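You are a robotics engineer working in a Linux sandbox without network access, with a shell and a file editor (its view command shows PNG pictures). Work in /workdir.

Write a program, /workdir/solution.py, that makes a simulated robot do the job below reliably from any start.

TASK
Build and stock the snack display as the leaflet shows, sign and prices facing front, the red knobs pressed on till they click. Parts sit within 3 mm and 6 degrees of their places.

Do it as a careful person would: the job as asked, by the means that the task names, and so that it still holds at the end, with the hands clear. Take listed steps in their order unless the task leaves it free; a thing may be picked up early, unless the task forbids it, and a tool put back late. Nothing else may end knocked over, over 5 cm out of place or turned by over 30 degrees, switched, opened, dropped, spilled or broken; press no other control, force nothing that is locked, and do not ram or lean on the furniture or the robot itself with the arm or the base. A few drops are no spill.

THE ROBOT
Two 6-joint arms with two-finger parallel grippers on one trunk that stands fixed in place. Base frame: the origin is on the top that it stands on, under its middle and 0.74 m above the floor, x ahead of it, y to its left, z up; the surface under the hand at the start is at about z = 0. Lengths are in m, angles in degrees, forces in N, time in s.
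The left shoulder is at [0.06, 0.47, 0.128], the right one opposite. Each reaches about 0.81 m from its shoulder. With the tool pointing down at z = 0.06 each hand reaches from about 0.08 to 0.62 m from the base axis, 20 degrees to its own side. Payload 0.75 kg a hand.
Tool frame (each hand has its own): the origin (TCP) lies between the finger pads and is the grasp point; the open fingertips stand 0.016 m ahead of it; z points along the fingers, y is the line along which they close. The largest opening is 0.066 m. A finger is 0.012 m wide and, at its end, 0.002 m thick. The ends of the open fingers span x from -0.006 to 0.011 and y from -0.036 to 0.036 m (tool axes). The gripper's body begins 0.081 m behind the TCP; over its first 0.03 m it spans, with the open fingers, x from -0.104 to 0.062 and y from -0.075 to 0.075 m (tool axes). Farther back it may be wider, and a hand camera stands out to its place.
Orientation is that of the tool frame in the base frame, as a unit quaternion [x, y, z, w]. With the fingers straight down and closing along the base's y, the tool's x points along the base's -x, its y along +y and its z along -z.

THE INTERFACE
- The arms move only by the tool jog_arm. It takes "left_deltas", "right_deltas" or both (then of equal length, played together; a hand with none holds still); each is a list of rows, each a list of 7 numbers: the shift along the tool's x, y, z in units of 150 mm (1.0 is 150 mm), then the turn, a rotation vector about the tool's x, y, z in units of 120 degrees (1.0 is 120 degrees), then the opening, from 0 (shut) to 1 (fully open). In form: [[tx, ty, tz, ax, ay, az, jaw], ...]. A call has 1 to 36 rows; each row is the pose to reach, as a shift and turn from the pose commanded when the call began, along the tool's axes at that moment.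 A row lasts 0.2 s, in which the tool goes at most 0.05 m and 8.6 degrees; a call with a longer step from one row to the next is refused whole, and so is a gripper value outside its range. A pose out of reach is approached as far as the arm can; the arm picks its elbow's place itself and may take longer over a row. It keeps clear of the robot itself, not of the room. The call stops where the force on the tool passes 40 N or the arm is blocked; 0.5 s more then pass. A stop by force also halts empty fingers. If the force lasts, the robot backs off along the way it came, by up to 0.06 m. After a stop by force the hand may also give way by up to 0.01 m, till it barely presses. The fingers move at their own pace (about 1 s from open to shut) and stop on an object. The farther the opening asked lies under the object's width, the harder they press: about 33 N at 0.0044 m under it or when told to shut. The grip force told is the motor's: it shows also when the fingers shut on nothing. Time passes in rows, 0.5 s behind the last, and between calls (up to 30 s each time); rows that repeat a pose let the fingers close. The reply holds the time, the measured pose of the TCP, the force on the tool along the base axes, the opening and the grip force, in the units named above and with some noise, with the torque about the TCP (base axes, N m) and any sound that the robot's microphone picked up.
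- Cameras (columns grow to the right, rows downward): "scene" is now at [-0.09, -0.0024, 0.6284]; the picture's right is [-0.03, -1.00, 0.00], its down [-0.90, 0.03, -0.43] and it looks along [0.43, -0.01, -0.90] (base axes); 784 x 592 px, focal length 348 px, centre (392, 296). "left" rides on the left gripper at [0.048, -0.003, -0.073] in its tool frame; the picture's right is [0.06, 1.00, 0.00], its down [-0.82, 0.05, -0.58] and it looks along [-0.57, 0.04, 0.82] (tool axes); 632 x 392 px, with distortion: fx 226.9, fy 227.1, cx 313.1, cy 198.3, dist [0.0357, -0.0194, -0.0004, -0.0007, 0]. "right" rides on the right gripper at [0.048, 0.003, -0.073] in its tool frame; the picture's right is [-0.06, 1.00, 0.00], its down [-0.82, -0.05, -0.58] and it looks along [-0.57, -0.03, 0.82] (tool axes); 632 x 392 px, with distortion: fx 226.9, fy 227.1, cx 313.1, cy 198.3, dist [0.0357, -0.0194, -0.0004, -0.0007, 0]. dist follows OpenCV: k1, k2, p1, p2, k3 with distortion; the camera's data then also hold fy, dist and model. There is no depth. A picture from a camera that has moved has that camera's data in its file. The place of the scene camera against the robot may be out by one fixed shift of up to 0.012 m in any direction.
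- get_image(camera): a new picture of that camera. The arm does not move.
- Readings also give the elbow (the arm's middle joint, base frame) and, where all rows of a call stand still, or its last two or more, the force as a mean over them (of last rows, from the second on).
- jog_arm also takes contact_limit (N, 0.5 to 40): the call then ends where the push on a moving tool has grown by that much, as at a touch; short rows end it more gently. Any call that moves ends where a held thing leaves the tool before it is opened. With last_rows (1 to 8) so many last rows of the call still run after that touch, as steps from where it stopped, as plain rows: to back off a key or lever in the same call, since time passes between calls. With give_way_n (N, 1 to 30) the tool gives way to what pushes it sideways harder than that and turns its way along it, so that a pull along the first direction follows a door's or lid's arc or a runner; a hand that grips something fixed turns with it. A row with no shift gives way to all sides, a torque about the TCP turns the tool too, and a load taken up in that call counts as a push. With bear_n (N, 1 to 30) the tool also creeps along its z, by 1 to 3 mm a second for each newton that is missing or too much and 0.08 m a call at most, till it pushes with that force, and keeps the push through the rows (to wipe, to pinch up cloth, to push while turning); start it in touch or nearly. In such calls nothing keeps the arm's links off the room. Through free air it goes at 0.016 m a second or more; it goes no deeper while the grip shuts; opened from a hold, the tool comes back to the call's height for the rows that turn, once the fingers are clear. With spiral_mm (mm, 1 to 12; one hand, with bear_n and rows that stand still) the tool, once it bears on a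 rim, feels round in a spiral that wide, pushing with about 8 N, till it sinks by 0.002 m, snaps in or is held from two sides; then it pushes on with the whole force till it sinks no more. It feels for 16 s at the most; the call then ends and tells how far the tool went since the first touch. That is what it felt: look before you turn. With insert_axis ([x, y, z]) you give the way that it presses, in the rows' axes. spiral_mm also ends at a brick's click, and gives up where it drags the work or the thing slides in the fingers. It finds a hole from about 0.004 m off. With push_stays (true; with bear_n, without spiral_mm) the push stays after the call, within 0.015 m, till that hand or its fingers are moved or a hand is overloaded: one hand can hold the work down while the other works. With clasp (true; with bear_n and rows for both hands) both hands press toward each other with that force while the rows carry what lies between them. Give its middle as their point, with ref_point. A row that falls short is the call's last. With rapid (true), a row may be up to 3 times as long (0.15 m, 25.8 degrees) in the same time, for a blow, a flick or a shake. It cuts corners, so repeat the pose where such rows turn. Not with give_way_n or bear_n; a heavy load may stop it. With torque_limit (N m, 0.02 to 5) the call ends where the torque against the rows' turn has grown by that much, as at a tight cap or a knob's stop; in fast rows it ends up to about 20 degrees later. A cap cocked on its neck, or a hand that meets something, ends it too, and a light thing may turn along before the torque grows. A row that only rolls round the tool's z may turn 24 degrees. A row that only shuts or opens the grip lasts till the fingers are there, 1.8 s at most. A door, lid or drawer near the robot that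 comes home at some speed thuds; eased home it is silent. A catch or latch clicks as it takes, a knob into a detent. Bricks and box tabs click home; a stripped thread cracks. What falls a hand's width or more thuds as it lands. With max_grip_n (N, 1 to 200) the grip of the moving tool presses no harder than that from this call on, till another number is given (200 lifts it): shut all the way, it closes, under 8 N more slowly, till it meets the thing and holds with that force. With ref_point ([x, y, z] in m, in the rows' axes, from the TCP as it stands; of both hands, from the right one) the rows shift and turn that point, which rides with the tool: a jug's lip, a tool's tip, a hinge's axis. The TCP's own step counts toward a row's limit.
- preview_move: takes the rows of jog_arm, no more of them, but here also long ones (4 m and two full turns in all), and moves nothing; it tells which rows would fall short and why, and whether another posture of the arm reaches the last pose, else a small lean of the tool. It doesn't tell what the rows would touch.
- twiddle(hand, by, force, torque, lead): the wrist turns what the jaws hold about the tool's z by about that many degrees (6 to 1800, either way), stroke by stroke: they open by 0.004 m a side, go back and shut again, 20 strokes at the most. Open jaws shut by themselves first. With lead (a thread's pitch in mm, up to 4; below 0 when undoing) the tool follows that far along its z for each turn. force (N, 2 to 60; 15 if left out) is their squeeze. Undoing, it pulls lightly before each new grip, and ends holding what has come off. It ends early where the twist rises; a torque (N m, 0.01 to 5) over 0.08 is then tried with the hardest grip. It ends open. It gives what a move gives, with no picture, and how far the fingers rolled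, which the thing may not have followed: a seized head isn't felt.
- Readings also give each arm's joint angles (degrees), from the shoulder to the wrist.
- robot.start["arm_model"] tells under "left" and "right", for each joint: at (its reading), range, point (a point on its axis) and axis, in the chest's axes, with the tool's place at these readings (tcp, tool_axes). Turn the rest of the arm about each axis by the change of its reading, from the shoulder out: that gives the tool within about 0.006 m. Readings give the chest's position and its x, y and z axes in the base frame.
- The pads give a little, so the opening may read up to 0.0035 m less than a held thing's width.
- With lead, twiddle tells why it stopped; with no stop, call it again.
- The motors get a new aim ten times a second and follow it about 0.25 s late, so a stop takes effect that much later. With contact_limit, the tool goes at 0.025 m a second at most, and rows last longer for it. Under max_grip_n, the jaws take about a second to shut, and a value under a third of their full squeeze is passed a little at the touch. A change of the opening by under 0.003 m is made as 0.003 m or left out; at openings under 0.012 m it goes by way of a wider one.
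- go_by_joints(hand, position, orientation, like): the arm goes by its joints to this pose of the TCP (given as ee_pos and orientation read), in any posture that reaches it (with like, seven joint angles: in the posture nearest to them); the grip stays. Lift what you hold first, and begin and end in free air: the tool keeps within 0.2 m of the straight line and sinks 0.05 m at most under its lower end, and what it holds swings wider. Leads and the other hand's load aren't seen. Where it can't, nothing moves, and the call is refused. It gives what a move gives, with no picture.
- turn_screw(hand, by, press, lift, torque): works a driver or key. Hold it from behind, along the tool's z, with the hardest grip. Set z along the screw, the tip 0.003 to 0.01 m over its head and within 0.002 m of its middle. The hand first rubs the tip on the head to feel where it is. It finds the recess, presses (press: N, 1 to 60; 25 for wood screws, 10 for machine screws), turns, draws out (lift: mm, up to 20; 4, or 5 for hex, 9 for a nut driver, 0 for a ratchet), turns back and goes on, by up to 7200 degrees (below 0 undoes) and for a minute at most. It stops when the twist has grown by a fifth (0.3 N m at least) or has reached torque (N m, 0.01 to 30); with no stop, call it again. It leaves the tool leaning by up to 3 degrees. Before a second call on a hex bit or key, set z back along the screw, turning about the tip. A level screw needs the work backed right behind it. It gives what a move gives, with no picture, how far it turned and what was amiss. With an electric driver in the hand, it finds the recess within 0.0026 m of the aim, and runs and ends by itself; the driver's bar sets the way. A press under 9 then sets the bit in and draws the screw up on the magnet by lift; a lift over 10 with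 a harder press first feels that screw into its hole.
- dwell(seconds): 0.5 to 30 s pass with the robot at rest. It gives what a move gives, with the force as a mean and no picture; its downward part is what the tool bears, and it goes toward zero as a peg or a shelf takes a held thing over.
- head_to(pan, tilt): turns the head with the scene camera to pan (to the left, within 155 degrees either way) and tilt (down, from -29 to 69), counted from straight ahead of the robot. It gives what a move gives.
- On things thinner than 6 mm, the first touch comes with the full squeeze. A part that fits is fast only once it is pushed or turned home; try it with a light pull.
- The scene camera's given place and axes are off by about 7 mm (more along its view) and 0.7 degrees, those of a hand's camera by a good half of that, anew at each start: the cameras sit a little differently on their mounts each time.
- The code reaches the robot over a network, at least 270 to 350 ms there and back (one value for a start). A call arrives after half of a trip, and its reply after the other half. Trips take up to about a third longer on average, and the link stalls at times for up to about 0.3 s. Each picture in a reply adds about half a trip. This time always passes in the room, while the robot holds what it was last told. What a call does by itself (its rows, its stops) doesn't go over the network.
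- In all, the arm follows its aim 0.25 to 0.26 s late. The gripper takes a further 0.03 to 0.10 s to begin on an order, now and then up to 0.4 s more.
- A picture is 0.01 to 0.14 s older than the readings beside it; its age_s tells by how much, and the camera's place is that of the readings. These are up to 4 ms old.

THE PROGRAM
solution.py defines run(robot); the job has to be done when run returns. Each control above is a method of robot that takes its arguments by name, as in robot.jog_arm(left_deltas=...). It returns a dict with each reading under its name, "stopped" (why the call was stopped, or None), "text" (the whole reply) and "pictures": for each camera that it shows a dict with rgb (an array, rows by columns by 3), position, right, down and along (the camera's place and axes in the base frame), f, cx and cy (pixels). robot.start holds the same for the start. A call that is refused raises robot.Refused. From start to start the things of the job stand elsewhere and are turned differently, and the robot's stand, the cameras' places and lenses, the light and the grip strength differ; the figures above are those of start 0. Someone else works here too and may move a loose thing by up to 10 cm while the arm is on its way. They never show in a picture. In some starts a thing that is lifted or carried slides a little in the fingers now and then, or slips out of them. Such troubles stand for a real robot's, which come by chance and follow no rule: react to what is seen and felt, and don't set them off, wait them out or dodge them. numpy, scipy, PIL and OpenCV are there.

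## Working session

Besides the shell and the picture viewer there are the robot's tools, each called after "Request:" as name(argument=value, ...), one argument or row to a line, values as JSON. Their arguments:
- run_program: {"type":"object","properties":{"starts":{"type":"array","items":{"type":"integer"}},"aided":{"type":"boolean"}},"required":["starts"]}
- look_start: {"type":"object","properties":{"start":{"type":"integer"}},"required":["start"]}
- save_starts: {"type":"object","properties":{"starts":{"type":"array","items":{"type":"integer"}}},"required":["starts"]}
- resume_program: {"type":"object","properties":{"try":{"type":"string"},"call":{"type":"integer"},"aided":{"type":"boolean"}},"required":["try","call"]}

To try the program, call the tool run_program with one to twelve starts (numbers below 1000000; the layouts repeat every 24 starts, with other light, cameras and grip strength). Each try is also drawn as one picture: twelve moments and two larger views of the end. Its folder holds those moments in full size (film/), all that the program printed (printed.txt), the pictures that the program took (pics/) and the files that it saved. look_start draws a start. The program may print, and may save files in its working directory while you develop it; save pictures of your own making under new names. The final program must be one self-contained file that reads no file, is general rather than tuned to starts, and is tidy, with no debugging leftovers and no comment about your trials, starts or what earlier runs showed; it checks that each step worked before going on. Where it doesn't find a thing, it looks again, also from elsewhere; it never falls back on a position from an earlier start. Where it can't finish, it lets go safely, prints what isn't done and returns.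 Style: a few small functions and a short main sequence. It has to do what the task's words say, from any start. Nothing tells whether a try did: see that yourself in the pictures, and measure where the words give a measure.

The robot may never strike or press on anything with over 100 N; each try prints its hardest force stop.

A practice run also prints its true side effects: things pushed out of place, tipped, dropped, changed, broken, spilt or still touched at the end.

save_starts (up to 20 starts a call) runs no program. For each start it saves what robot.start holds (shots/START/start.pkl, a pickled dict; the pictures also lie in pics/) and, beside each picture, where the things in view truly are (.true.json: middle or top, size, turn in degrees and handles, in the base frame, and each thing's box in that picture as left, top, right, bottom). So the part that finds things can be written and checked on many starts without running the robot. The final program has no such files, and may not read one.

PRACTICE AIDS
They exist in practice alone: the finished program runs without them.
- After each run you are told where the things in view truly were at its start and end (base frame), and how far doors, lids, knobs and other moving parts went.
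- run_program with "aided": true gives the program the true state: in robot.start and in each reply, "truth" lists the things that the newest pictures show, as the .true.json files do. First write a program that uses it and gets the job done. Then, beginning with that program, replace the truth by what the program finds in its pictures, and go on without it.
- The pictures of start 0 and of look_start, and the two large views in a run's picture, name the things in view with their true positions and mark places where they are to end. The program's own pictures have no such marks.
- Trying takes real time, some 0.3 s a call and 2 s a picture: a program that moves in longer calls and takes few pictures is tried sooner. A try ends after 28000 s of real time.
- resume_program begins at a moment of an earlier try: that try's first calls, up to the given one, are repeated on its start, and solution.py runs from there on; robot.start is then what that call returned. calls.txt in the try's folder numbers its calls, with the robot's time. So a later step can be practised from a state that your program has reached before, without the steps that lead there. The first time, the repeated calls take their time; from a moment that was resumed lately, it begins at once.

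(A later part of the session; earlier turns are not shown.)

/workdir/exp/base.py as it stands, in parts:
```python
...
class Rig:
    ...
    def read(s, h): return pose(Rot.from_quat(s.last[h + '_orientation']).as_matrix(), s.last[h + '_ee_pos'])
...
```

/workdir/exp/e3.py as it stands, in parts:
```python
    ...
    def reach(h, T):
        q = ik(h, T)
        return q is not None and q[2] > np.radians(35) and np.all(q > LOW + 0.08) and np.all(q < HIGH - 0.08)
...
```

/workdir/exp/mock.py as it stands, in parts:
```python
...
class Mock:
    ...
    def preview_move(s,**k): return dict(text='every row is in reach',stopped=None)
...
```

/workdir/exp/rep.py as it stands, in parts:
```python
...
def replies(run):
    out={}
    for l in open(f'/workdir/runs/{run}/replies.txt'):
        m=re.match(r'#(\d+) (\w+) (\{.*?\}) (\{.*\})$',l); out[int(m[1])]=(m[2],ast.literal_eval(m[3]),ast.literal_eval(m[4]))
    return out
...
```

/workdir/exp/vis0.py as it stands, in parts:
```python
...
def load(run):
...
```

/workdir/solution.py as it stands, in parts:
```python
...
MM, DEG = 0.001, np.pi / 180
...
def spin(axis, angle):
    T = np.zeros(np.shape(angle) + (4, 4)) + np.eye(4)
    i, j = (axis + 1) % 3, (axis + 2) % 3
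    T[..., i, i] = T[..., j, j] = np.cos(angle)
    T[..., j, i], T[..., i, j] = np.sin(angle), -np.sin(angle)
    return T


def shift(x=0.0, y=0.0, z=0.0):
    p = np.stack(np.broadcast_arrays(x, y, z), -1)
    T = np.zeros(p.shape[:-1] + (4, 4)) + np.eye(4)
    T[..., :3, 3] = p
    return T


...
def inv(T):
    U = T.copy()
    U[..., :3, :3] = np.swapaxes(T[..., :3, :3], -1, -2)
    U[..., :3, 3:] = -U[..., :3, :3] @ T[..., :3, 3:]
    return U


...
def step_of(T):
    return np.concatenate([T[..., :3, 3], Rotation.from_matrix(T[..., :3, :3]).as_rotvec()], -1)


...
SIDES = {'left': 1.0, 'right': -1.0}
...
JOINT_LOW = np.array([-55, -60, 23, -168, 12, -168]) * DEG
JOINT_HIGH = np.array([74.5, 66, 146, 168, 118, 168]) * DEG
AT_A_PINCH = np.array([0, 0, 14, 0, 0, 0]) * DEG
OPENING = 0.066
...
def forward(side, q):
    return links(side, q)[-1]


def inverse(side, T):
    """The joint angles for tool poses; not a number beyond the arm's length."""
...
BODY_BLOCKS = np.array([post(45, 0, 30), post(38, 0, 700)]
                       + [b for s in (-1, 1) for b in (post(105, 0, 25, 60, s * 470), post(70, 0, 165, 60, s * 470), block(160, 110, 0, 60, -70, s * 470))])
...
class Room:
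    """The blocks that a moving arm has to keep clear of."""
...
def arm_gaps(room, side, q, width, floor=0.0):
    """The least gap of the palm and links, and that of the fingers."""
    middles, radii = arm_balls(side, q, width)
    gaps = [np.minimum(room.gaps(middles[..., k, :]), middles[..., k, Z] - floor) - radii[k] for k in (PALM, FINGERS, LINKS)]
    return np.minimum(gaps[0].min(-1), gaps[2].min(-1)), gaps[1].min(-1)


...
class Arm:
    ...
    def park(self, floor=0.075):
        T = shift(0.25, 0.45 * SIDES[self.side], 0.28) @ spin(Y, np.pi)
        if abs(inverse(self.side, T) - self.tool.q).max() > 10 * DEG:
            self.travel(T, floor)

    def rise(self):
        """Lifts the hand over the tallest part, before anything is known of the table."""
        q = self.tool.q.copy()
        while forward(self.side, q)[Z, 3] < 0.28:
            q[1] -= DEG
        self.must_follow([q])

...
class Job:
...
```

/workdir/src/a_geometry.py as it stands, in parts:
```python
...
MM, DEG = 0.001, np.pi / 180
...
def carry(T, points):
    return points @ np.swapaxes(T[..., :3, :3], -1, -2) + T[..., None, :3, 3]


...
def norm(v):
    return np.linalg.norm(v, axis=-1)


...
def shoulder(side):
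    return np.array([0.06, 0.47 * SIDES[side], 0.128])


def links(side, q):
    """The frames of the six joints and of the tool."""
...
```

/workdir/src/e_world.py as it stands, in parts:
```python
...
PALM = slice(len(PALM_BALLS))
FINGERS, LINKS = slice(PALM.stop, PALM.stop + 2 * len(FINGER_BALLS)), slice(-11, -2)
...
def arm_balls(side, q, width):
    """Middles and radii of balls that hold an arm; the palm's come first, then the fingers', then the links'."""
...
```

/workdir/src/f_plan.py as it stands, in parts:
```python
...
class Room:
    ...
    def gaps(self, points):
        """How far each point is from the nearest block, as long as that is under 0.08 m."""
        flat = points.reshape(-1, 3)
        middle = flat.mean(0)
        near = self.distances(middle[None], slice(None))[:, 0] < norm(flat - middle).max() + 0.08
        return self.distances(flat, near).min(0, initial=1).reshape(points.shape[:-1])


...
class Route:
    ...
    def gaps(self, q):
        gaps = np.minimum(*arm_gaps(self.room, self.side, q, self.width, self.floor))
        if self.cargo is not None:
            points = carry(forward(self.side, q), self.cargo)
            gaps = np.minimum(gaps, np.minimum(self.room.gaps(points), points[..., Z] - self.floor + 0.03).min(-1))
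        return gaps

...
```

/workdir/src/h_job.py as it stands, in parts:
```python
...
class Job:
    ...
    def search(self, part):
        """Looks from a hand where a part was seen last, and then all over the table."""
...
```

```bash
cd /workdir; cat src/a_geometry.py | sed -n '1,140p'; cat src/c_belief.py
```

```text
"""Builds and stocks the snack display.

All parts are known solids. Their outlines are fitted to the pictures, and one Kalman filter keeps the
poses of the parts together with the errors of the arms and cameras. Every part is then picked, measured
in the fingers, lined up over its seat, let in and checked, in the order of the leaflet.
"""
import collections
import contextlib
import copy
import functools
import itertools

import cv2
import numpy as np
from scipy.spatial.transform import Rotation

MM, DEG = 0.001, np.pi / 180
X, Y, Z = 0, 1, 2
RANDOM = np.random.default_rng(1)


class Trouble(Exception):
    """A step did not work."""


# ---------------------------------------------------------------- poses (4 x 4, also in stacks)

def spin(axis, angle):
    T = np.zeros(np.shape(angle) + (4, 4)) + np.eye(4)
    i, j = (axis + 1) % 3, (axis + 2) % 3
    T[..., i, i] = T[..., j, j] = np.cos(angle)
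    T[..., j, i], T[..., i, j] = np.sin(angle), -np.sin(angle)
    return T


def shift(x=0.0, y=0.0, z=0.0):
    p = np.stack(np.broadcast_arrays(x, y, z), -1)
    T = np.zeros(p.shape[:-1] + (4, 4)) + np.eye(4)
    T[..., :3, 3] = p
    return T


def pose(rotation, position):
    T = shift(*position)
    T[:3, :3] = rotation.as_matrix()
    return T


def inv(T):
    U = T.copy()
    U[..., :3, :3] = np.swapaxes(T[..., :3, :3], -1, -2)
    U[..., :3, 3:] = -U[..., :3, :3] @ T[..., :3, 3:]
    return U


def carry(T, points):
    return points @ np.swapaxes(T[..., :3, :3], -1, -2) + T[..., None, :3, 3]


def motion(step):
    """The pose reached by a shift and a rotation vector."""
    T = shift(*np.moveaxis(step[..., :3], -1, 0))
    T[..., :3, :3] = Rotation.from_rotvec(step[..., 3:]).as_matrix()
    return T


def step_of(T):
    return np.concatenate([T[..., :3, 3], Rotation.from_matrix(T[..., :3, :3]).as_rotvec()], -1)


def adjoint(T):
    """Takes a small motion from the axes of T into the axes that T is given in."""
    R = T[:3, :3]
    return np.block([[R, np.cross(T[:3, 3], R.T).T], [np.zeros((3, 3)), R]])


def norm(v):
    return np.linalg.norm(v, axis=-1)


def unit(v):
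    return v / (norm(v)[..., None] + 1e-12)


# ---------------------------------------------------------------- the arms

SIDES = {'left': 1.0, 'right': -1.0}
UPPER_ARM, CRANK, FOREARM, HAND = np.hypot(0.3, 0.06), np.arctan2(0.06, 0.3), 0.3, 0.1998
JOINT_AXES = (Z, Y, Y, Z, Y, Z)
JOINT_LOW = np.array([-55, -60, 23, -168, 12, -168]) * DEG
JOINT_HIGH = np.array([74.5, 66, 146, 168, 118, 168]) * DEG
AT_A_PINCH = np.array([0, 0, 14, 0, 0, 0]) * DEG
OPENING = 0.066


def shoulder(side):
    return np.array([0.06, 0.47 * SIDES[side], 0.128])


def links(side, q):
    """The frames of the six joints and of the tool."""
    offsets = (shoulder(side), (0, 0, 0), (0.06, 0, 0.3), (0, 0, FOREARM), (0, 0, 0), (0, 0, 0))
    frames = [np.eye(4)]
    for k, (offset, axis) in enumerate(zip(offsets, JOINT_AXES)):
        frames.append(frames[-1] @ shift(*offset) @ spin(axis, q[..., k] * (-SIDES[side] if axis == Z else 1)))
    return frames[1:] + [frames[-1] @ shift(z=HAND)]


def forward(side, q):
    return links(side, q)[-1]


def inverse(side, T):
    """The joint angles for tool poses; not a number beyond the arm's length."""
    wrist = T[..., :3, 3] - HAND * T[..., :3, Z] - shoulder(side)
    heading = np.arctan2(wrist[..., Y], wrist[..., X])
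    cosine = (norm(wrist) ** 2 - UPPER_ARM ** 2 - FOREARM ** 2) / (2 * UPPER_ARM * FOREARM)
    elbow = np.arccos(np.where(abs(cosine) <= 1, cosine, np.nan))
    lift = np.arctan2(norm(wrist[..., :2]), wrist[..., Z]) - np.arctan2(FOREARM * np.sin(elbow), UPPER_ARM + FOREARM * cosine)
    M = spin(Y, -lift - elbow) @ spin(Z, -heading) @ T
    mirror = -SIDES[side]
    return np.stack([mirror * heading, lift - CRANK, elbow + CRANK, mirror * np.arctan2(M[..., Y, Z], M[..., X, Z]),
                     np.arccos(np.clip(M[..., Z, Z], -1, 1)), mirror * np.arctan2(M[..., Z, Y], -M[..., Z, X])], -1)


def joint_motions(side, q):
    """Column k: the motion, in base axes, of all that joint k carries."""
    return np.stack([adjoint(frame)[:, 3 + axis] * (-SIDES[side] if axis == Z else 1)
                     for frame, axis in zip(links(side, q), JOINT_AXES)], 1)


def within_limits(q):
    return np.all((q > JOINT_LOW) & (q < JOINT_HIGH + AT_A_PINCH), -1)


# ---------------------------------------------------------------- what is believed: one Kalman filter over all frames

class Filter:
    """The covariance of the errors of all frames, each of which owns six or more slots."""

    SIZE = 200

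    def __init__(self):
        self.cov, self.frames, self.used = np.zeros((self.SIZE, self.SIZE)), [], 0

    def enrol(self, frame, count):
        self.frames.append(frame)
        self.used += count
        return slice(self.used - count, self.used)

    def update(self, rows, information, pull):
        """Takes in a measurement of rows @ errors, in information form."""
        spread = self.cov @ rows.T
        gain = spread @ np.linalg.inv(np.eye(len(rows)) + information @ rows @ spread)
        self.cov -= gain @ information @ spread.T
        self.cov = (self.cov + self.cov.T) / 2
        errors = gain @ pull
        for frame in self.frames:
            frame.correct(errors)

    def relation(self, frame, viewer):
        """The pose of frame as seen from viewer, how it depends on the errors, and its covariance."""
        T = frame.pose()
        rows = adjoint(inv(T)) @ (frame.sensitivity() - (viewer.sensitivity() if viewer else 0))
        return inv(viewer.pose()) @ T if viewer else T, rows, rows @ self.cov @ rows.T


def doubt(xy, z, tilt, yaw):
    """A covariance from standard deviations in mm and degrees."""
    return np.diag(np.square([xy * MM, xy * MM, z * MM, tilt * DEG, tilt * DEG, yaw * DEG]))


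class Frame:
    """An uncertain pose on a parent frame, or in the room."""

    def __init__(self, belief, parent, local, cov):
        self.belief, self.parent, self.local = belief, parent, local
        self.slots = belief.enrol(self, 6)
        self.loosen(cov)

    def base(self):
        return self.parent.pose() if self.parent else np.eye(4)

    def inherited(self):
        return self.parent.sensitivity() if self.parent else np.zeros((6, Filter.SIZE))

    def pose(self):
        return self.base() @ self.local

    def sensitivity(self):
        rows = self.inherited()
        rows[:, self.slots] += adjoint(self.pose())
        return rows

    def correct(self, errors):
        self.local = self.local @ motion(errors[self.slots])

    def loosen(self, cov, axes=None):
        """Adds doubt, given along the frame's own axes or along those of a pose in the room."""
        A = np.eye(6) if axes is None else adjoint(inv(self.pose()) @ axes)
        self.belief.cov[self.slots, self.slots] += A @ cov @ A.T

    def fade(self, share):
        self.belief.cov[self.slots] *= share
        self.belief.cov[:, self.slots] *= share

    def reset(self, parent, local, cov, axes=None):
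        self.parent, self.local = parent, local
        self.fade(0)
        self.loosen(cov, axes)

    def turn(self, T):
        """Names the frame's axes anew, as the part's symmetry allows."""
        change = np.eye(Filter.SIZE)
        change[self.slots, self.slots] = adjoint(inv(T))
        self.local, self.belief.cov = self.local @ T, change @ self.belief.cov @ change.T

    def attach(self, parent):
        """Lets the frame ride on another parent from now on."""
        local, rows, _ = self.belief.relation(self, parent)
        change = np.eye(Filter.SIZE)
        change[self.slots] = rows
        self.belief.cov = change @ self.belief.cov @ change.T
        self.parent, self.local = parent, local

    def pin(self, viewer, target, cov):
        """Takes in that the frame stands at the target pose on viewer, within cov."""
        T, rows, _ = self.belief.relation(self, viewer)
        information = np.linalg.inv(cov)
        self.belief.update(rows, information, information @ step_of(inv(T) @ target))


class Tool(Frame):
    """The true pose of a hand: each joint is off by a constant and sags with its load; a small rest changes with posture."""

    REST = doubt(0.6, 0.6, 0.2, 0.2)

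    def __init__(self, belief, side, q):
        self.side, self.q, self.faults = side, q, np.zeros(12)
        super().__init__(belief, None, np.eye(4), self.REST)
        self.fault_slots = slice(belief.used, belief.used + 12)
        belief.used += 12
        belief.cov[self.fault_slots, self.fault_slots] = np.diag(np.square(np.r_[1, 1, 1, 1.8, 1.8, 1.8, 0, 0.15, 0.2, 0.5, 0.5, 0] * DEG))

    def influence(self, q):
        frames, motions = links(self.side, q), joint_motions(self.side, q)
        weights = [(6, frames[2]), (6, frames[4]), (5, frames[5] @ shift(z=0.1))]
        load = sum(newtons * np.r_[0, 0, -1, np.cross(T[:3, 3], [0, 0, -1])] @ motions * (np.arange(6) < carriers)
                   for (newtons, T), carriers in zip(weights, (2, 3, 6)))
        return np.c_[np.eye(6), np.diag(load)]

    def offsets(self, q):
        return self.influence(q) @ self.faults

    def base(self):
        return forward(self.side, self.q + self.offsets(self.q))

    def inherited(self):
        rows = np.zeros((6, Filter.SIZE))
        rows[:, self.fault_slots] = joint_motions(self.side, self.q) @ self.influence(self.q)
        return rows

    def correct(self, errors):
        super().correct(errors)
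        self.faults = self.faults + errors[self.fault_slots]

    def move_to(self, q):
        share = np.exp(-norm(q - self.q) / (50 * DEG))
        self.q, self.local = q, motion(share * step_of(self.local))
        self.fade(share)
        self.loosen((1 - share ** 2) * self.REST)

    def reading_for(self, T):
        """The joint readings at which the hand truly stands at T."""
        q = inverse(self.side, T @ inv(self.local))
        return q - self.offsets(q - self.offsets(q))


class Part(Frame):
    def __init__(self, belief, kind, colour):
        super().__init__(belief, None, np.eye(4), np.zeros((6, 6)))
        self.kind, self.colour, self.shape = kind, colour, SHAPES[kind]
        self.known, self.doubted, self.seated, self.print_votes = False, False, False, 0.0
        self.tried = collections.Counter()

    def __str__(self):
        return f'{self.colour} {self.kind}' if self.colour in COLUMNS else self.kind

    def middle(self):
        return carry(self.pose(), self.shape.middle[None])[0]

    def stand(self, T, xy, yaw):
        """Puts the part on the table, with doubt only about where and how turned."""
        self.known, self.seated, self.print_votes, self.parent, self.local = True, False, 0.0, None, T
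        self.reset(None, T, doubt(xy, 0.2, 0.15, yaw), shift(*self.middle()))
```

```bash
cd /workdir; python - <<'E'
import re
def show(run,ns,side):
    for l in open(f'/workdir/runs/{run}/replies.txt'):
        n=int(l[1:].split()[0])
        if n in ns:
            print(n,l.split('{')[1][:60], re.search(side+r"_ee_pos': (\[.*?\])",l).group(1), re.search(side+r"_joint angles': (\[.*?\])",l).group(1), re.search(r"'stopped': (.*?),",l).group(1)[:60], 'OOR' if 'out of reach' in l else '')
show('020_start26',range(61,68),'right')
E
echo; head -30 runs/020_start30/log.txt | cut -c1-260; echo; grep -n "out of reach" runs/020_start{24,25,29,33,34}/log.txt | grep reply | cut -c1-60 | awk -F: '{print $1,$3}' | awk '{print $1,$2}' | tr '\n' ';'
```

```text
61 'right_deltas': 6}  [0.4824, -0.2771, 0.1598] [44.0, 19.3, 0.0, 91.2, -52.6, 76.8, -73.4] None 
63 'right_deltas': 31}  [0.4131, -0.0299, 0.2379] [44.1, 29.5, 0.0, 50.2, 21.0, 80.6, 50.3] None 
64 'right_deltas': 14}  [0.4423, 0.0422, 0.1773] [38.4, 60.5, 0.0, 17.4, 55.2, 87.0, 132.2] None 
66 'right_deltas': 8}  [0.4424, 0.0421, 0.1758] [38.4, 60.5, 0.0, 17.7, 55.2, 86.9, 132.2] None 
67 'right_deltas': 8}  [0.4424, 0.0421, 0.1754] [38.4, 60.5, 0.0, 17.8, 55.2, 86.9, 132.2] None 

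   5   10.8 glance
   6   10.8    look
   8   19.3    look plinth:ok(e0.89 p0.98 s6 n377 d18.8/2.9)
  11   26.8    vote green tag 1.09
  11   26.8    look plinth:ok(e0.91 p0.97 s5 n354 d4.3/0.6)
  14   36.5    vote green tag 1.03
  14   36.5    look plinth:ok(e0.91 p0.88 s3 n345 d1.5/0.2)
  17   45.4    vote header 0.28
  17   45.4    vote green tag 1.01
  17   45.4    look plinth:ok(e0.90 p0.82 s2 n355 d5.3/3.2)
  19   51.8    look plinth:ok(e0.89 p0.84 s5 n298 d5.5/0.9)
  22   62.2    look plinth:ok(e0.89 p0.92 s7 n350 d3.3/0.6)
  22   62.2 search blue bag
  26   74.1    look blue_bag:unseen
  26   74.1    detect blue bag True [ 246. -193.   40.] up [0. 0. 1.]
  26   74.1 search mast
  28   77.2    look mast:unseen
  28   77.2    detect mast False [  0.   0. 104.] up [0. 0. 1.]
  30   80.2    vote green tag 0.62
  30   80.2    look mast:unseen
  30   80.2    detect mast False [  0.   0. 104.] up [0. 0. 1.]
  33   88.8    look mast:unseen
  33   88.8    detect mast False [  0.   0. 104.] up [0. 0. 1.]
  36   96.9    vote green tag 0.8
  36   96.9    look mast:unseen
  36   96.9    detect mast False [  0.   0. 104.] up [0. 0. 1.]
  39  105.2    vote header 0.24
  39  105.2    look mast:unseen
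  39  105.2    detect mast False [  0.   0. 104.] up [0. 0. 1.]
  42  113.4    vote blue tag -1.43

runs/020_start24/log.txt 829;runs/020_start24/log.txt 831;runs/020_start24/log.txt 833;runs/020_start24/log.txt 835;runs/020_start25/log.txt 643;runs/020_start29/log.txt 157;runs/020_start29/log.txt 200;runs/020_start29/log.txt 211;runs/020_start29/log.txt 220;runs/020_start29/log.txt 231;runs/020_start29/log.txt 240;runs/020_start29/log.txt 249;runs/020_start29/log.txt 258;runs/020_start29/log.txt 269;runs/020_start33/log.txt 523;runs/020_start34/log.txt 496;
```

```bash
cd /workdir; cat > exp/rep.py <<'E'
import re,sys
def show(run,ns):
    for l in open(f'/workdir/runs/{run}/replies.txt'):
        n=int(l[1:].split()[0])
        if n in ns:
            side='left' if 'left_deltas' in l.split('}')[0] else 'right'
            o=re.search(r"'(\w+ hand out of reach[^']*)': (.*?)(, 'time|, 'left_|, 'right_|\})",l)
            print(n,l.split('{')[1][:50], re.search(side+r"_ee_pos': (\[.*?\])",l).group(1), re.search(side+r"_joint angles': (\[.*?\])",l).group(1), re.search(r"'stopped': (.*?),",l).group(1)[:60], o.group(2)[:200] if o else '')
for a in sys.argv[1:]:
    r,ns=a.split(':'); print(r); show(r if '_' in r else '020_start'+r,[int(x) for x in ns.split(',')])
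E
python exp/rep.py 24:826,827,828,829,831 25:641,642,643 29:155,156,157,199,200,211 33:522,523 34:494,495,496; grep -m1 "^#157 " runs/020_start29/replies.txt | cut -c1-700
```

```text
24
826 'right_deltas': 7}  [0.3497, -0.1235, 0.2334] [51.0, 15.4, 0.0, 68.6, -2.1, 91.3, -117.2] None 
829 'right_deltas': 25}  [0.2116, -0.4279, 0.5339] [50.4, -42.5, 0.0, 72.8, -27.1, 98.7, -53.5] None "row 14 (row 14: the arm can't take that pose from this posture; short by 0.003 m and 1.0 degrees)", "right joints allow a turn about the tool's z of": [230.0, -130.0], 'chest position': [-0.0001, 0.0
831 'right_deltas': 21}  [0.2007, -0.4441, 0.5242] [75.3, -50.6, 0.0, 79.2, -41.4, 100.9, -16.2] None "row 5 (row 5: the arm would meet the robot's body; short by 0.004 m and 4.0 degrees)", "right joints allow a turn about the tool's z of": [190.0, -150.0], 'chest position': [-0.0001, 0.0001, 0.1279],
25
641 'right_deltas': 3, 'contact_limit': 25}  [0.3873, 0.0871, 0.1433] [76.0, 50.4, 0.0, 54.7, -79.1, 68.7, 99.2] None 
642 'right_deltas': 2, 'max_grip_n': 200}  [0.3865, 0.0868, 0.1416] [76.0, 50.4, 0.0, 54.7, -78.8, 68.7, 99.0] None 
643 'right_deltas': 6}  [0.3809, 0.0859, 0.1376] [76.6, 50.4, 0.0, 55.2, -78.3, 69.6, 99.2] None "row 2 (row 2: the arm would meet the robot's body; short by 0.004 m and 0.0 degrees)", "right joints allow a turn about the tool's z of": [70.0, -270.0], 'chest position': [0.0002, 0.0, 0.128], 'ches
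29
155 'left_deltas': 10}  [0.1685, 0.3674, 0.0535] [27.2, -8.4, 0.0, 141.9, 12.4, 74.1, -161.4] None 
157 'left_deltas': 8}  [0.1624, 0.3661, 0.0427] [28.4, -7.3, 0.0, 143.6, 13.0, 71.3, -161.5] None "row 4 (row 4: the arm would meet the robot's body; short by 0.006 m and 0.0 degrees)"
200 'left_deltas': 11}  [0.0487, 0.3217, 0.0517] [59.2, -7.9, 0.0, 147.0, 26.6, 73.6, -153.1] None "row 9 (row 9: the arm would meet the robot's body; short by 0.006 m and 0.0 degrees)"
211 'left_deltas': 8}  [0.0285, 0.3252, 0.0212] [69.8, 0.5, 0.0, 146.7, 25.5, 67.9, 20.4] None "row 6 (row 6: the arm would meet the robot's body; short by 0.003 m and 0.0 degrees)"
33
522 'left_deltas': 2}  [0.2556, 0.4565, 0.2816] [3.5, -31.3, 0.0, 108.6, 0.5, 100.3, 2.4] None 
523 'left_deltas': 31}  [0.2324, 0.5096, 0.4483] [-13.7, -53.7, 0.0, 100.2, 0.7, 77.5, 7.6] None "row 9 (row 9: the arm can't take that pose from this posture; short by 0.015 m and 4.0 degrees)"
34
494 'right_deltas': 6}  [0.3709, 0.05, 0.1679] [71.6, 46.0, 0.0, 39.8, -41.2, 83.0, -99.3] None 
496 'right_deltas': 29}  [0.2614, -0.5147, 0.6073] [-21.6, -35.9, 0.0, 64.6, 9.5, 79.6, -71.6] None "row 20 (row 20: the arm can't take that pose from this posture; short by 0.018 m and 3.0 degrees)", "right joints allow a turn about the tool's z of": [250.0, -100.0], 'chest position': [-0.0001, -0.
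#157 jog_arm {'left_deltas': 8} {'stopped': None, 'time': 343.0, 'left_ee_pos': [0.1624, 0.3661, 0.0427], 'left_orientation': [0.967, -0.021, -0.255, -0.006], 'left_contact_force': [2.1, 0.5, 2.7], 'left_ft_torque': [0.09, 0.11, -0.04], 'left_width': 0.041, 'left_finger_force': 0.1, 'left_joint angles': [28.4, -7.3, 0.0, 143.6, 13.0, 71.3, -161.5], 'left_elbow': [0.0792, 0.4598, 0.4331], 'left hand out of reach, approached as far as the arm can': "row 4 (row 4: the arm would meet the robot's body; short by 0.006 m and 0.0 degrees)", 'right_ee_pos': [0.2451, -0.4539, 0.2818], 'right_orientation': [-0.001, 1.0, 0.0, 0.002], 'right_contact_force': [-0.3, -0.4, -0.7], 'right_ft_torque': [-0.01, 
```

```bash
cd /workdir; python - <<'E'
import cv2,numpy as np
a=cv2.imread('/workdir/runs/020_start30/pics/000_scene.png'); b=cv2.imread('/workdir/runs/020_start30/o0006.jpg')
cv2.imwrite('/workdir/v/a.jpg',np.hstack([a,b]))
E
python exp/rep.py 30:1,2,3,4,5
```

```text
30
1 'left_deltas': 5}  [0.318, 0.1428, 0.2816] [51.7, 6.8, 0.0, 71.6, 0.0, 93.5, 51.6] None 
2 'right_deltas': 5}  [0.3481, -0.2204, 0.2848] [41.0, -1.1, 0.0, 81.0, -0.2, 90.9, 40.9] None 
3 'pan': 0, 'tilt': 58}  [0.348, -0.2205, 0.2849] [41.0, -1.1, 0.0, 80.9, -0.2, 90.9, 40.9] None 
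4 'left_deltas': 11}  [0.2485, 0.4512, 0.2791] [4.6, -31.3, 0.0, 109.0, 1.0, 101.9, 4.9] None 
5 'right_deltas': 9}  [0.2494, -0.4496, 0.28] [5.3, -31.1, 0.0, 108.8, 0.8, 101.9, 5.5] None 
```

View /workdir/v/a.jpg

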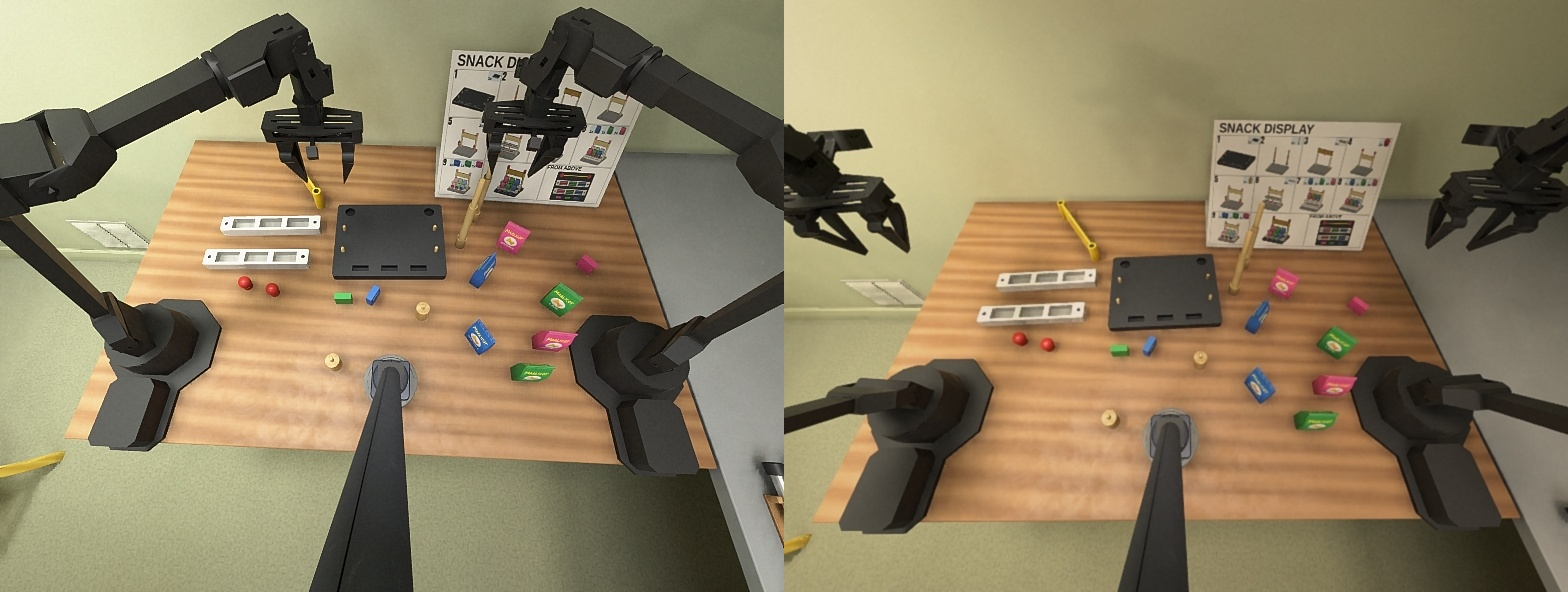

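```bash
cd /workdir; ls exp dev; grep -l preview_move runs/*/calls.txt | while read f; do echo $f $(grep -c preview_move $f) $(ls $(dirname $f) | grep -v "film\|pics\|calls" | head -5 | tr '\n' ' '); done | head; cat exp/ed.py; cat build.sh; nproc; free -g | head -2
```

```text
dev:
KEEP
ONLY
log.py
only.py
steps.py

exp:
base.py
bun.py
col.pkl
col.py
col2.py
det.py
dyn.py
e1.py
e2.py
e3.py
e4.py
e5.py
ed.py
face.py
face2.py
face3.py
face4.py
fing.py
keep.npz
keep.py
keep2.py
keep3.py
lay.py
layouts.pkl
layouts_new.pkl
leaf.py
lg.sh
lib.py
mklay.py
mock.py
pl.pkl
plan.py
rep.py
s1.py
s2.py
s3.py
s4.py
sheet.py
st.py
sum.py
t1.py
t10.py
t11.py
t12.py
t13.py
t2.py
t3.py
t4.py
t5.py
t6.py
t7.py
t8.py
t9.py
tint.py
trk.py
vis0.py
why.py
z.py
z2.py
runs/004_start9/calls.txt 1 printed.txt solution.py
runs/009_start12/calls.txt 450 prev.json printed.txt solution.py
runs/009_start9/calls.txt 450 prev.json printed.txt solution.py
def sub(f, a, b, n=1):
    f='/workdir/'+f; s=open(f).read(); assert s.count(a)>=1, (f,a[:70]); assert n==0 or s.count(a)==n, (f,a[:70],s.count(a)); open(f,'w').write(s.replace(a,b))
A,B,C,V,W,F,G,H=['src/'+n+'.py' for n in 'a_geometry b_parts c_belief d_vision e_world f_plan g_arm h_job'.split()]
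#!/bin/bash
# usage: build.sh [extra dev files...]  -> solution.py
cd /workdir; python - "$@" <<'P'
import sys,glob
parts=[open(f).read().strip('\n') for f in sorted(glob.glob('src/*.py'))+sys.argv[1:]]
open('solution.py','w').write('\n\n\n'.join(parts)+'\n'); compile(open('solution.py').read(),'solution.py','exec')
P
wc -l solution.py
2
               total        used        free      shared  buff/cache   available
Mem:               3           0           3           0           0           3
```

```bash
cd /workdir; tail -25 runs/009_start9/solution.py; python - <<'E'
import json,collections,re
D=json.load(open('/workdir/runs/009_start9/prev.json')); print(len(D), D[0]); 
E
```

```text
        return r['pictures'][c]
    def save(s): json.dump(s.log, open('log.json', 'w'))
def run(robot):
    g = Rig(robot); rng = np.random.default_rng(int(robot.start['left_ee_pos'][0] * 1e4)); out = []
    def ok(h, T):
        q = ik(h, T)
        return q is not None and q[2] > np.radians(28) and q[4] > 0.3 and np.all(q > LOW + 0.1) and np.all(q < HIGH - 0.1) and abs(q[3]) < 2.2 and abs(q[5]) < 2.4
    for h in SIDE:
        T = g.cmd[h].copy(); T[2, 3] = 0.28
        while not ok(h, T): T[:2, 3] += 0.02 * (np.array([0.06, 0.47 * SIDE[h]]) - T[:2, 3])
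        g.move(h, T); g.move(h, tool([0.3, 0.4 * SIDE[h], 0.28]), hold=3)
    t0 = time.time()
    while len(out) < 450:
        h = 'left' if len(out) % 2 else 'right'
        if rng.random() < 0.75: p = [rng.uniform(-0.05, 0.28), SIDE[h] * rng.uniform(-0.12, 0.25), rng.choice([rng.uniform(0.02, 0.1), rng.uniform(0.1, 0.33)])]
        else: p = [rng.uniform(-0.05, 0.3), SIDE[h] * rng.uniform(0.2, 0.52), rng.uniform(0.02, 0.2)]
        T = tool(p, rng.uniform(-180, 180), rng.choice([0, rng.uniform(0, 55)]), rng.choice([0, 180]))
        if not ok(h, T): continue
        a, b = ik(h, g.cmd[h]), ik(h, T); rows = []
        for k in range(1, 21):
            D = inv(g.cmd[h]) @ fk(h, a + (b - a) * k / 20); rows.append(list(D[:3, 3] / 0.15) + list(np.degrees(rotvec(D[:3, :3])) / 120) + [1])
        try: r = robot.preview_move(**{h + '_deltas': rows}); txt = r['text']
        except robot.Refused as e: txt = 'REFUSED ' + str(e)
        out.append(dict(h=h, a=a.tolist(), b=b.tolist(), text=txt))
    json.dump(out, open('prev.json', 'w')); print(time.time() - t0)
450 {'h': 'right', 'a': [0.28379410920832765, -0.3480506012519349, 1.7536829238324643, -3.4763188564769465e-17, 1.7359603310092635, 0.2837941092083276], 'b': [1.3972594830554588, 0.6151711969960636, 1.290646492293283, -0.5704088837557652, 1.5925398117068463, 2.166931988092715], 'text': "right hand would fall short: row 20 (row 20: the arm would meet the robot's body; short by 0.029 m and 4.0 degrees; no clear posture reaches the last pose from here; it does with the tool turned by [0.0, 14.0, -6.0] degrees about the base axes)"}
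```

```bash
cd /workdir; cp solution.py /tmp/solution_020.py; cat > dev/selfcol.py <<'E'
import json, time
def run(robot):
    job = Job(robot); rng = np.random.default_rng(int(robot.start['left_ee_pos'][0] * 1e4)); out = []
    for arm in job.arms.values(): arm.rise()
    for arm in job.arms.values(): arm.park(0.22)
    room = Room([(np.eye(4), b) for b in BODY_BLOCKS]); t0 = time.time()
    while len(out) < 420:
        side = list(SIDES)[len(out) % 2]; s = SIDES[side]; arm = job.arms[side]
        mode = rng.random()
        p = [rng.uniform(-0.06, 0.28), s * rng.uniform(0.2, 0.62), rng.uniform(0.01, 0.22)] if mode < 0.7 else [rng.uniform(-0.05, 0.2), s * rng.uniform(-0.05, 0.25), rng.uniform(0.02, 0.3)]
        T = shift(*p) @ spin(Z, rng.uniform(0, 7)) @ spin(Y, np.pi + rng.uniform(-60, 60) * DEG)
        b = inverse(side, T)
        if not (np.all(b > JOINT_LOW) and np.all(b < JOINT_HIGH + AT_A_PINCH + [0, 0, .03, 0, 0, 0])): continue
        gap = min(arm_gaps(room, side, b, OPENING, -1))
        if not (-0.03 < gap < 0.03 or (b[2] > 146 * DEG and gap > -0.03 and rng.random() < .5)): continue
        a = arm.aim; q = a + np.outer(np.linspace(0, 1, 37)[1:] ** 0.5, b - a)
        steps = step_of(inv(forward(side, a)) @ forward(side, q))
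        rows = np.c_[steps[:, :3] / 0.15, steps[:, 3:] / (120 * DEG), np.full(36, 1.0)]
        try: txt = robot.preview_move(**{side + '_deltas': rows.tolist()})['text']
        except robot.Refused as e: txt = 'REFUSED ' + str(e)
        out.append(dict(h=side, a=a.tolist(), b=b.tolist(), text=txt))
    json.dump(out, open('prev.json', 'w')); print(time.time() - t0, out[-1]['text'][:200])
E
./build.sh dev/selfcol.py
```

```text
1901 solution.py
```

Request:
run_program(
  starts=[0,1,2],
)

```text
start 0: the program ran to its end; ended at 162 s after 424 calls; force stops 0; side effects: none; picture: runs/021_start0/film.png
truly, at the start (base frame, m): display plinth middle [0.348, -0.066, 0.018], turned -87.0 degrees; riser middle [0.176, 0.012, 0.027], turned -144.0 degrees; bag shelf middle [0.004, 0.265, 0.012], turned 115.0 degrees; pink mini bag middle [0.245, -0.288, 0.04], turned 56.0 degrees; green mini bag middle [0.335, -0.423, 0.04], turned -132.0 degrees; blue mini bag middle [0.097, -0.302, 0.04], turned 164.0 degrees; sign mast middle [0.423, -0.231, 0.104], turned -82.0 degrees; riser middle [0.082, -0.051, 0.027], turned 103.0 degrees; bag shelf middle [0.311, 0.36, 0.012], turned -77.0 degrees; pink mini bag middle [0.415, -0.43, 0.04], turned -34.0 degrees; green mini bag middle [0.154, -0.201, 0.04], turned 37.0 degrees; blue mini bag middle [0.259, -0.453, 0.04], turned 123.0 degrees; sign mast middle [0.425, -0.349, 0.104], turned -67.0 degrees; header sign middle [0.5, 0.264, 0.028], turned 81.0 degrees; pink price tag middle [0.382, -0.518, 0.016], turned 153.0 degrees; green price tag middle [0.266, -0.365, 0.016], turned 44.0 degrees
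truly, at the end (base frame, m): display plinth middle [0.348, -0.066, 0.018], turned -87.0 degrees; riser middle [0.176, 0.012, 0.027], turned -144.0 degrees; bag shelf middle [0.004, 0.265, 0.012], turned 115.0 degrees; pink mini bag middle [0.245, -0.288, 0.04], turned 56.0 degrees; green mini bag middle [0.335, -0.423, 0.04], turned -132.0 degrees; blue mini bag middle [0.097, -0.302, 0.04], turned 164.0 degrees; sign mast middle [0.423, -0.231, 0.104], turned -82.0 degrees; riser middle [0.082, -0.051, 0.027], turned 103.0 degrees; bag shelf middle [0.311, 0.36, 0.012], turned -77.0 degrees; pink mini bag middle [0.415, -0.43, 0.04], turned -34.0 degrees; green mini bag middle [0.154, -0.201, 0.04], turned 37.0 degrees; blue mini bag middle [0.259, -0.453, 0.04], turned 123.0 degrees; sign mast middle [0.425, -0.349, 0.104], turned -67.0 degrees; header sign middle [0.5, 0.264, 0.028], turned 81.0 degrees; pink price tag middle [0.382, -0.518, 0.016], turned 153.0 degrees; green price tag middle [0.266, -0.365, 0.016], turned 44.0 degrees
296.88852548599243 every row is in reach

start 1: the program ran to its end; ended at 179 s after 424 calls; force stops 0; side effects: none; picture: runs/021_start1/film.png
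truly, at the start (base frame, m): display plinth middle [0.39, 0.008, 0.018], turned -89.0 degrees; riser middle [0.173, 0.304, 0.027], turned -127.0 degrees; bag shelf middle [0.368, 0.336, 0.012], turned 93.0 degrees; pink mini bag middle [0.358, -0.31, 0.04], turned -100.0 degrees; green mini bag middle [0.225, -0.48, 0.04], turned -107.0 degrees; blue mini bag middle [0.215, 0.075, 0.04], turned -166.0 degrees; sign mast middle [0.391, -0.165, 0.104], turned -89.0 degrees; riser middle [0.072, 0.113, 0.027], turned -174.0 degrees; bag shelf middle [0.58, 0.22, 0.012], turned -105.0 degrees; pink mini bag middle [0.464, -0.288, 0.04], turned 16.0 degrees; green mini bag middle [0.064, -0.282, 0.04], turned 15.0 degrees; blue mini bag middle [0.185, -0.272, 0.04], turned 166.0 degrees; sign mast middle [0.44, -0.2, 0.104], turned -78.0 degrees; header sign middle [0.467, 0.365, 0.028], turned 103.0 degrees; pink price tag middle [0.368, -0.242, 0.016], turned 48.0 degrees; green price tag middle [0.321, -0.178, 0.016], turned -166.0 degrees
truly, at the end (base frame, m): display plinth middle [0.39, 0.008, 0.018], turned -89.0 degrees; riser middle [0.173, 0.304, 0.027], turned -127.0 degrees; bag shelf middle [0.368, 0.336, 0.012], turned 93.0 degrees; pink mini bag middle [0.358, -0.31, 0.04], turned -100.0 degrees; green mini bag middle [0.225, -0.48, 0.04], turned -107.0 degrees; blue mini bag middle [0.215, 0.075, 0.04], turned -166.0 degrees; sign mast middle [0.391, -0.165, 0.104], turned -89.0 degrees; riser middle [0.072, 0.113, 0.027], turned -174.0 degrees; bag shelf middle [0.58, 0.22, 0.012], turned -105.0 degrees; pink mini bag middle [0.464, -0.288, 0.04], turned 16.0 degrees; green mini bag middle [0.064, -0.282, 0.04], turned 15.0 degrees; blue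 mini bag middle [0.185, -0.272, 0.04], turned 166.0 degrees; sign mast middle [0.44, -0.2, 0.104], turned -78.0 degrees; header sign middle [0.467, 0.365, 0.028], turned 103.0 degrees; pink price tag middle [0.368, -0.242, 0.016], turned 48.0 degrees; green price tag middle [0.321, -0.178, 0.016], turned -166.0 degrees
305.89898228645325 every row is in reach

start 2: the program ran to its end; ended at 142 s after 423 calls; force stops 0; side effects: none; picture: runs/021_start2/film.png
truly, at the start (base frame, m): display plinth middle [0.269, -0.06, 0.018], turned -4.0 degrees; riser middle [0.243, 0.206, 0.027], turned -19.0 degrees; bag shelf middle [0.322, 0.232, 0.012], turned -90.0 degrees; pink mini bag middle [0.501, -0.072, 0.04], turned -100.0 degrees; green mini bag middle [0.336, -0.376, 0.04], turned 175.0 degrees; blue mini bag middle [0.528, 0.019, 0.04], turned -53.0 degrees; sign mast middle [0.443, -0.209, 0.104], turned -111.0 degrees; riser middle [0.389, 0.097, 0.027], turned 178.0 degrees; bag shelf middle [0.404, 0.259, 0.012], turned -91.0 degrees; pink mini bag middle [0.136, -0.246, 0.04], turned 104.0 degrees; green mini bag middle [0.472, -0.438, 0.04], turned -145.0 degrees; blue mini bag middle [0.212, -0.494, 0.04], turned 85.0 degrees; sign mast middle [0.484, -0.281, 0.104], turned -79.0 degrees; header sign middle [0.526, 0.34, 0.028], turned 48.0 degrees; pink price tag middle [0.362, -0.234, 0.016], turned 151.0 degrees; green price tag middle [0.436, -0.259, 0.016], turned -77.0 degrees
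truly, at the end (base frame, m): display plinth middle [0.269, -0.06, 0.018], turned -4.0 degrees; riser middle [0.243, 0.206, 0.027], turned -19.0 degrees; bag shelf middle [0.322, 0.232, 0.012], turned -90.0 degrees; pink mini bag middle [0.501, -0.072, 0.04], turned -100.0 degrees; green mini bag middle [0.336, -0.376, 0.04], turned 175.0 degrees; blue mini bag middle [0.528, 0.019, 0.04], turned -53.0 degrees; sign mast middle [0.443, -0.209, 0.104], turned -111.0 degrees; riser middle [0.389, 0.097, 0.027], turned 178.0 degrees; bag shelf middle [0.404, 0.259, 0.012], turned -91.0 degrees; pink mini bag middle [0.136, -0.246, 0.04], turned 104.0 degrees; green mini bag middle [0.472, -0.438, 0.04], turned -145.0 degrees; blue mini bag middle [0.212, -0.494, 0.04], turned 85.0 degrees; sign mast middle [0.484, -0.281, 0.104], turned -79.0 degrees; header sign middle [0.526, 0.34, 0.028], turned 48.0 degrees; pink price tag middle [0.362, -0.234, 0.016], turned 151.0 degrees; green price tag middle [0.436, -0.259, 0.016], turned -77.0 degrees
276.20516538619995 every row is in reach
```

```bash
cd /workdir; cat > exp/sc.py <<'E'
exec(open('/workdir/exp/st.py').read())
import json,re,collections
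free=[];hit=[];kinds=collections.Counter()
for s in (0,1,2):
    for d in json.load(open(f'/workdir/runs/021_start{s}/prev.json')):
        a,b=np.array(d['a']),np.array(d['b']); Q=a+np.outer(np.linspace(0,1,37)[1:]**.5,b-a); t=d['text']
        m=re.search(r'\(row (\d+): ([^;]*);',t)
        kinds[m.group(2) if m else t[:30]]+=1
        if not m:
            if 'every' in t: free+=[(d['h'],q) for q in Q[[-1,-3,-6]]]
        elif 'body' in m.group(2):
            k=int(m.group(1))-1; hit.append((d['h'],Q[k])); free+=[(d['h'],Q[k-1])]*(k>0)
print(kinds,len(free),len(hit))
def feats(h,q):
    mid,r=arm_balls(h,q,OPENING); n=FINGERS.stop
    fr=links(h,q); out={}
    out['base']=(Room([(np.eye(4),b) for b in BODY_BLOCKS[2:]]).gaps(mid[:n])-r[:n]).min()
    out['pole']=(Room([(np.eye(4),b) for b in BODY_BLOCKS[:2]]).gaps(mid[:-2])-r[:-2]).min()
    up=carry(fr[1],np.outer(np.linspace(0,.3,16),[0,0,1]))
    out['upper']=(norm(mid[:n,None]-up).min(1)-r[:n]).min()
    return [out['base']/MM,out['pole']/MM,out['upper']/MM,q[2]/DEG,q[0]/DEG]
Fh=np.array([feats(*x) for x in hit]); Ff=np.array([feats(*x) for x in free])
pickle.dump((hit,free,Fh,Ff),open('/tmp/sc.pkl','wb'))
for j,(name,bins) in enumerate([('base',np.r_[-30:41:5]),('pole',np.r_[-30:41:5]),('upper',np.r_[0:100:6]),('elbow',np.r_[140:165:2])]):
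    def iso(F): 
        ok=np.c_[F[:,0]>25,F[:,1]>25,F[:,2]>60,F[:,3]<148]; ok[:,j]=True; return F[ok.all(1),j]
    print(name,bins[:-1]); print(' hit ',np.histogram(iso(Fh),bins)[0]); print(' free',np.histogram(iso(Ff),bins)[0])
E
OMP_NUM_THREADS=1 python exp/sc.py
```

```text
Counter({'every row is in reach': 749, "the arm would meet the robot's body": 467, 'joint 6 at its end (1 is at the shoulder)': 44}) 2714 467
base [-30 -25 -20 -15 -10  -5   0   5  10  15  20  25  30  35]
 hit  [ 0  0  0  6  9 10 10 23 21 18 32 26 19 19]
 free [  0   0   0  26  69  77  78 122 160 171 195 214 143  75]
pole [-30 -25 -20 -15 -10  -5   0   5  10  15  20  25  30  35]
 hit  [0 0 0 0 0 1 1 2 1 0 0 0 1 1]
 free [0 1 0 0 1 4 1 5 6 5 6 9 5 7]
upper [ 0  6 12 18 24 30 36 42 48 54 60 66 72 78 84 90]
 hit  [0 0 0 0 0 0 0 0 0 0 0 0 0 0 0 0]
 free [ 0  0  0  0  0  0  0  0  0  1  1  3  9 11 10 14]
elbow [140 142 144 146 148 150 152 154 156 158 160 162]
 hit  [10 14 12  9  4  3  4  4  1  4  0  0]
 free [ 44  77 109 137 137 105  80  50  42  24   8   0]
```

```bash
cd /workdir; cat > exp/sc2.py <<'E'
exec(open('/workdir/exp/st.py').read())
hit,free,Fh,Ff=pickle.load(open('/tmp/sc.pkl','rb'))
def row(h,q,f):
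    T=forward(h,q); p=(T[:3,3]-shoulder(h)*[1,1,0])/MM*[1,SIDES[h],1]
    return '%s q %s tcp %s f %s'%(h[0],(q/DEG).round().astype(int),p.round().astype(int),f[:3].round().astype(int))
o=np.argsort(-Fh[:,0]); 
for k in o[:150:5]: print(row(*hit[k],Fh[k]))
print((Fh[:,0]>40).sum())
E
OMP_NUM_THREADS=1 python exp/sc2.py
```

```text
l q [ 70  22 114  72  54  50] tcp [  -2 -450   50] f [958   7 293]
l q [ 73  55  53  38 116  44] tcp [  21 -452   52] f [958   9 270]
l q [-16  -5 135 -12  89  -7] tcp [123  78  88] f [ 45 958 124]
r q [  59   -9  139   19   77 -131] tcp [  27 -166   70] f [ 43 200 121]
r q [ 48 -11 139   6  84   7] tcp [  74 -112   79] f [ 41 253 123]
r q [  0 -11 142 -26  84 -15] tcp [128  87  88] f [ 38 958 108]
r q [ 57 -15 140 -11  79 131] tcp [ 110 -103   82] f [ 37 254 109]
r q [ 20   6 133  13  92  10] tcp [114 -88  70] f [ 37 335 127]
r q [ 33  -5 136  14  92   9] tcp [  85 -111   92] f [ 36 286 114]
l q [-18  -7 144 -31  81 139] tcp [ 88 135  77] f [ 35 958 106]
l q [-33 -12 137  12  90   9] tcp [130  34 101] f [ 33 958 109]
r q [-25 -13 149 -28  61 -32] tcp [106 139  40] f [ 32 958 111]
r q [ -46  -15  140   17   84 -138] tcp [135  55  94] f [ 31 958 103]
r q [ -5   2 145 -35  76 -11] tcp [121 122  46] f [ 30 958 123]
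r q [ 46 -25 147 -16  71 -28] tcp [137 -69  79] f [ 30 277 100]
r q [ 17   3 137 -16  88  -9] tcp [135  19  66] f [ 29 958 118]
l q [ 25   3 147  39  67  20] tcp [  80 -165   26] f [ 28 254 124]
l q [-43 -28 144  -3  80 -10] tcp [84 95 96] f [ 27 958 106]
r q [  3 -20 150  27  68  31] tcp [134 -90  65] f [ 27 358  97]
l q [ 33 -27 153  -1  53  51] tcp [139 -86  46] f [ 26 333 103]
r q [ 54  -4 155  56  64  29] tcp [ -40 -197   43] f [ 26 189 100]
r q [ -27  -10  143   17   75 -151] tcp [150  13  60] f [ 25 958 109]
l q [ 62 -23 143 -14  84 -22] tcp [ 98 -87 100] f [ 24 225  95]
r q [ 47 -15 145  -4  76  -6] tcp [ 94 -84  61] f [ 24 283 106]
l q [ 49 -12 144  22  83  22] tcp [  20 -137   81] f [ 24 231  94]
r q [  36  -18  148   14   62 -133] tcp [ 101 -126   46] f [ 24 270 104]
l q [   2  -20  155   -5   43 -115] tcp [172   7  18] f [ 23 958 100]
r q [ 34  -6 147 -35  84 147] tcp [150  36  79] f [ 23 958  94]
r q [  42   -2  143   28   79 -156] tcp [  32 -154   57] f [ 22 238 109]
r q [ 20 -29 145  -5  80  -8] tcp [119 -26  95] f [ 22 958 100]
23
```

```bash
cd /workdir; cat > exp/sc3.py <<'E'
exec(open('/workdir/exp/st.py').read())
hit,free,Fh,Ff=pickle.load(open('/tmp/sc.pkl','rb'))
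H=[x for x,f in zip(hit,Fh) if f[1]>25]; Fr=[x for x,f in zip(free,Ff) if f[0]<60]
def pts(L): 
    out=[]
    for h,q in L:
        m,r=arm_balls(h,q,OPENING); out.append(m[:FINGERS.stop]-shoulder(h)*[1,1,0])
    return np.array(out),r[:FINGERS.stop]
PH,r=pts(H); PF,_=pts(Fr)
grp=np.r_[0,1,1,1,1,0,2,3,3,3,4,4,4,5,5,[6]*(FINGERS.stop-PALM.stop)]
def gap(P,x):
    R,Ht=x[:2]*MM; rad=norm(P[...,:2])-R; z=P[...,2]-Ht
    d=np.hypot(rad.clip(0),z.clip(0))+np.minimum(np.maximum(rad,z),0)
    return (d-r-x[2:][grp]*MM).min(1)
for name,free_idx in (('all',range(9)),('RH',[0,1])):
    mean=np.r_[80,180,np.zeros(7)]; sd=np.r_[15,30,np.ones(7)*10]*np.isin(np.arange(9),list(free_idx)); rng=np.random.default_rng(0)
    for it in range(14):
        X_=mean+sd*rng.normal(size=(120,9))
        L=np.array([(1/(1+np.exp(-gap(PH,x)/.002))).mean()*2+(1/(1+np.exp(gap(PF,x)/.002))).mean() for x in X_])
        b=X_[np.argsort(L)[:15]]; mean,sd=b.mean(0),b.std(0)*1.1
    print(name,mean.round(),'hit missed',(gap(PH,mean)>0).mean().round(3),'free barred',(gap(PF,mean)<0).mean().round(3),'hit gap pct',np.percentile(gap(PH,mean),[5,25,50,75,95,99])*1000)
E
OMP_NUM_THREADS=1 python exp/sc3.py
```

```text
all [ 99. 116.  11.   1.  -0. -19. -31.  44.  19.] hit missed 0.119 free barred 0.459 hit gap pct [-39.11 -26.54 -16.77  -7.87  23.13  39.37]
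RH [118. 121.   0.   0.   0.   0.   0.   0.   0.] hit missed 0.134 free barred 0.425 hit gap pct [-34.97 -23.34 -16.63  -8.21  35.58  52.82]
```

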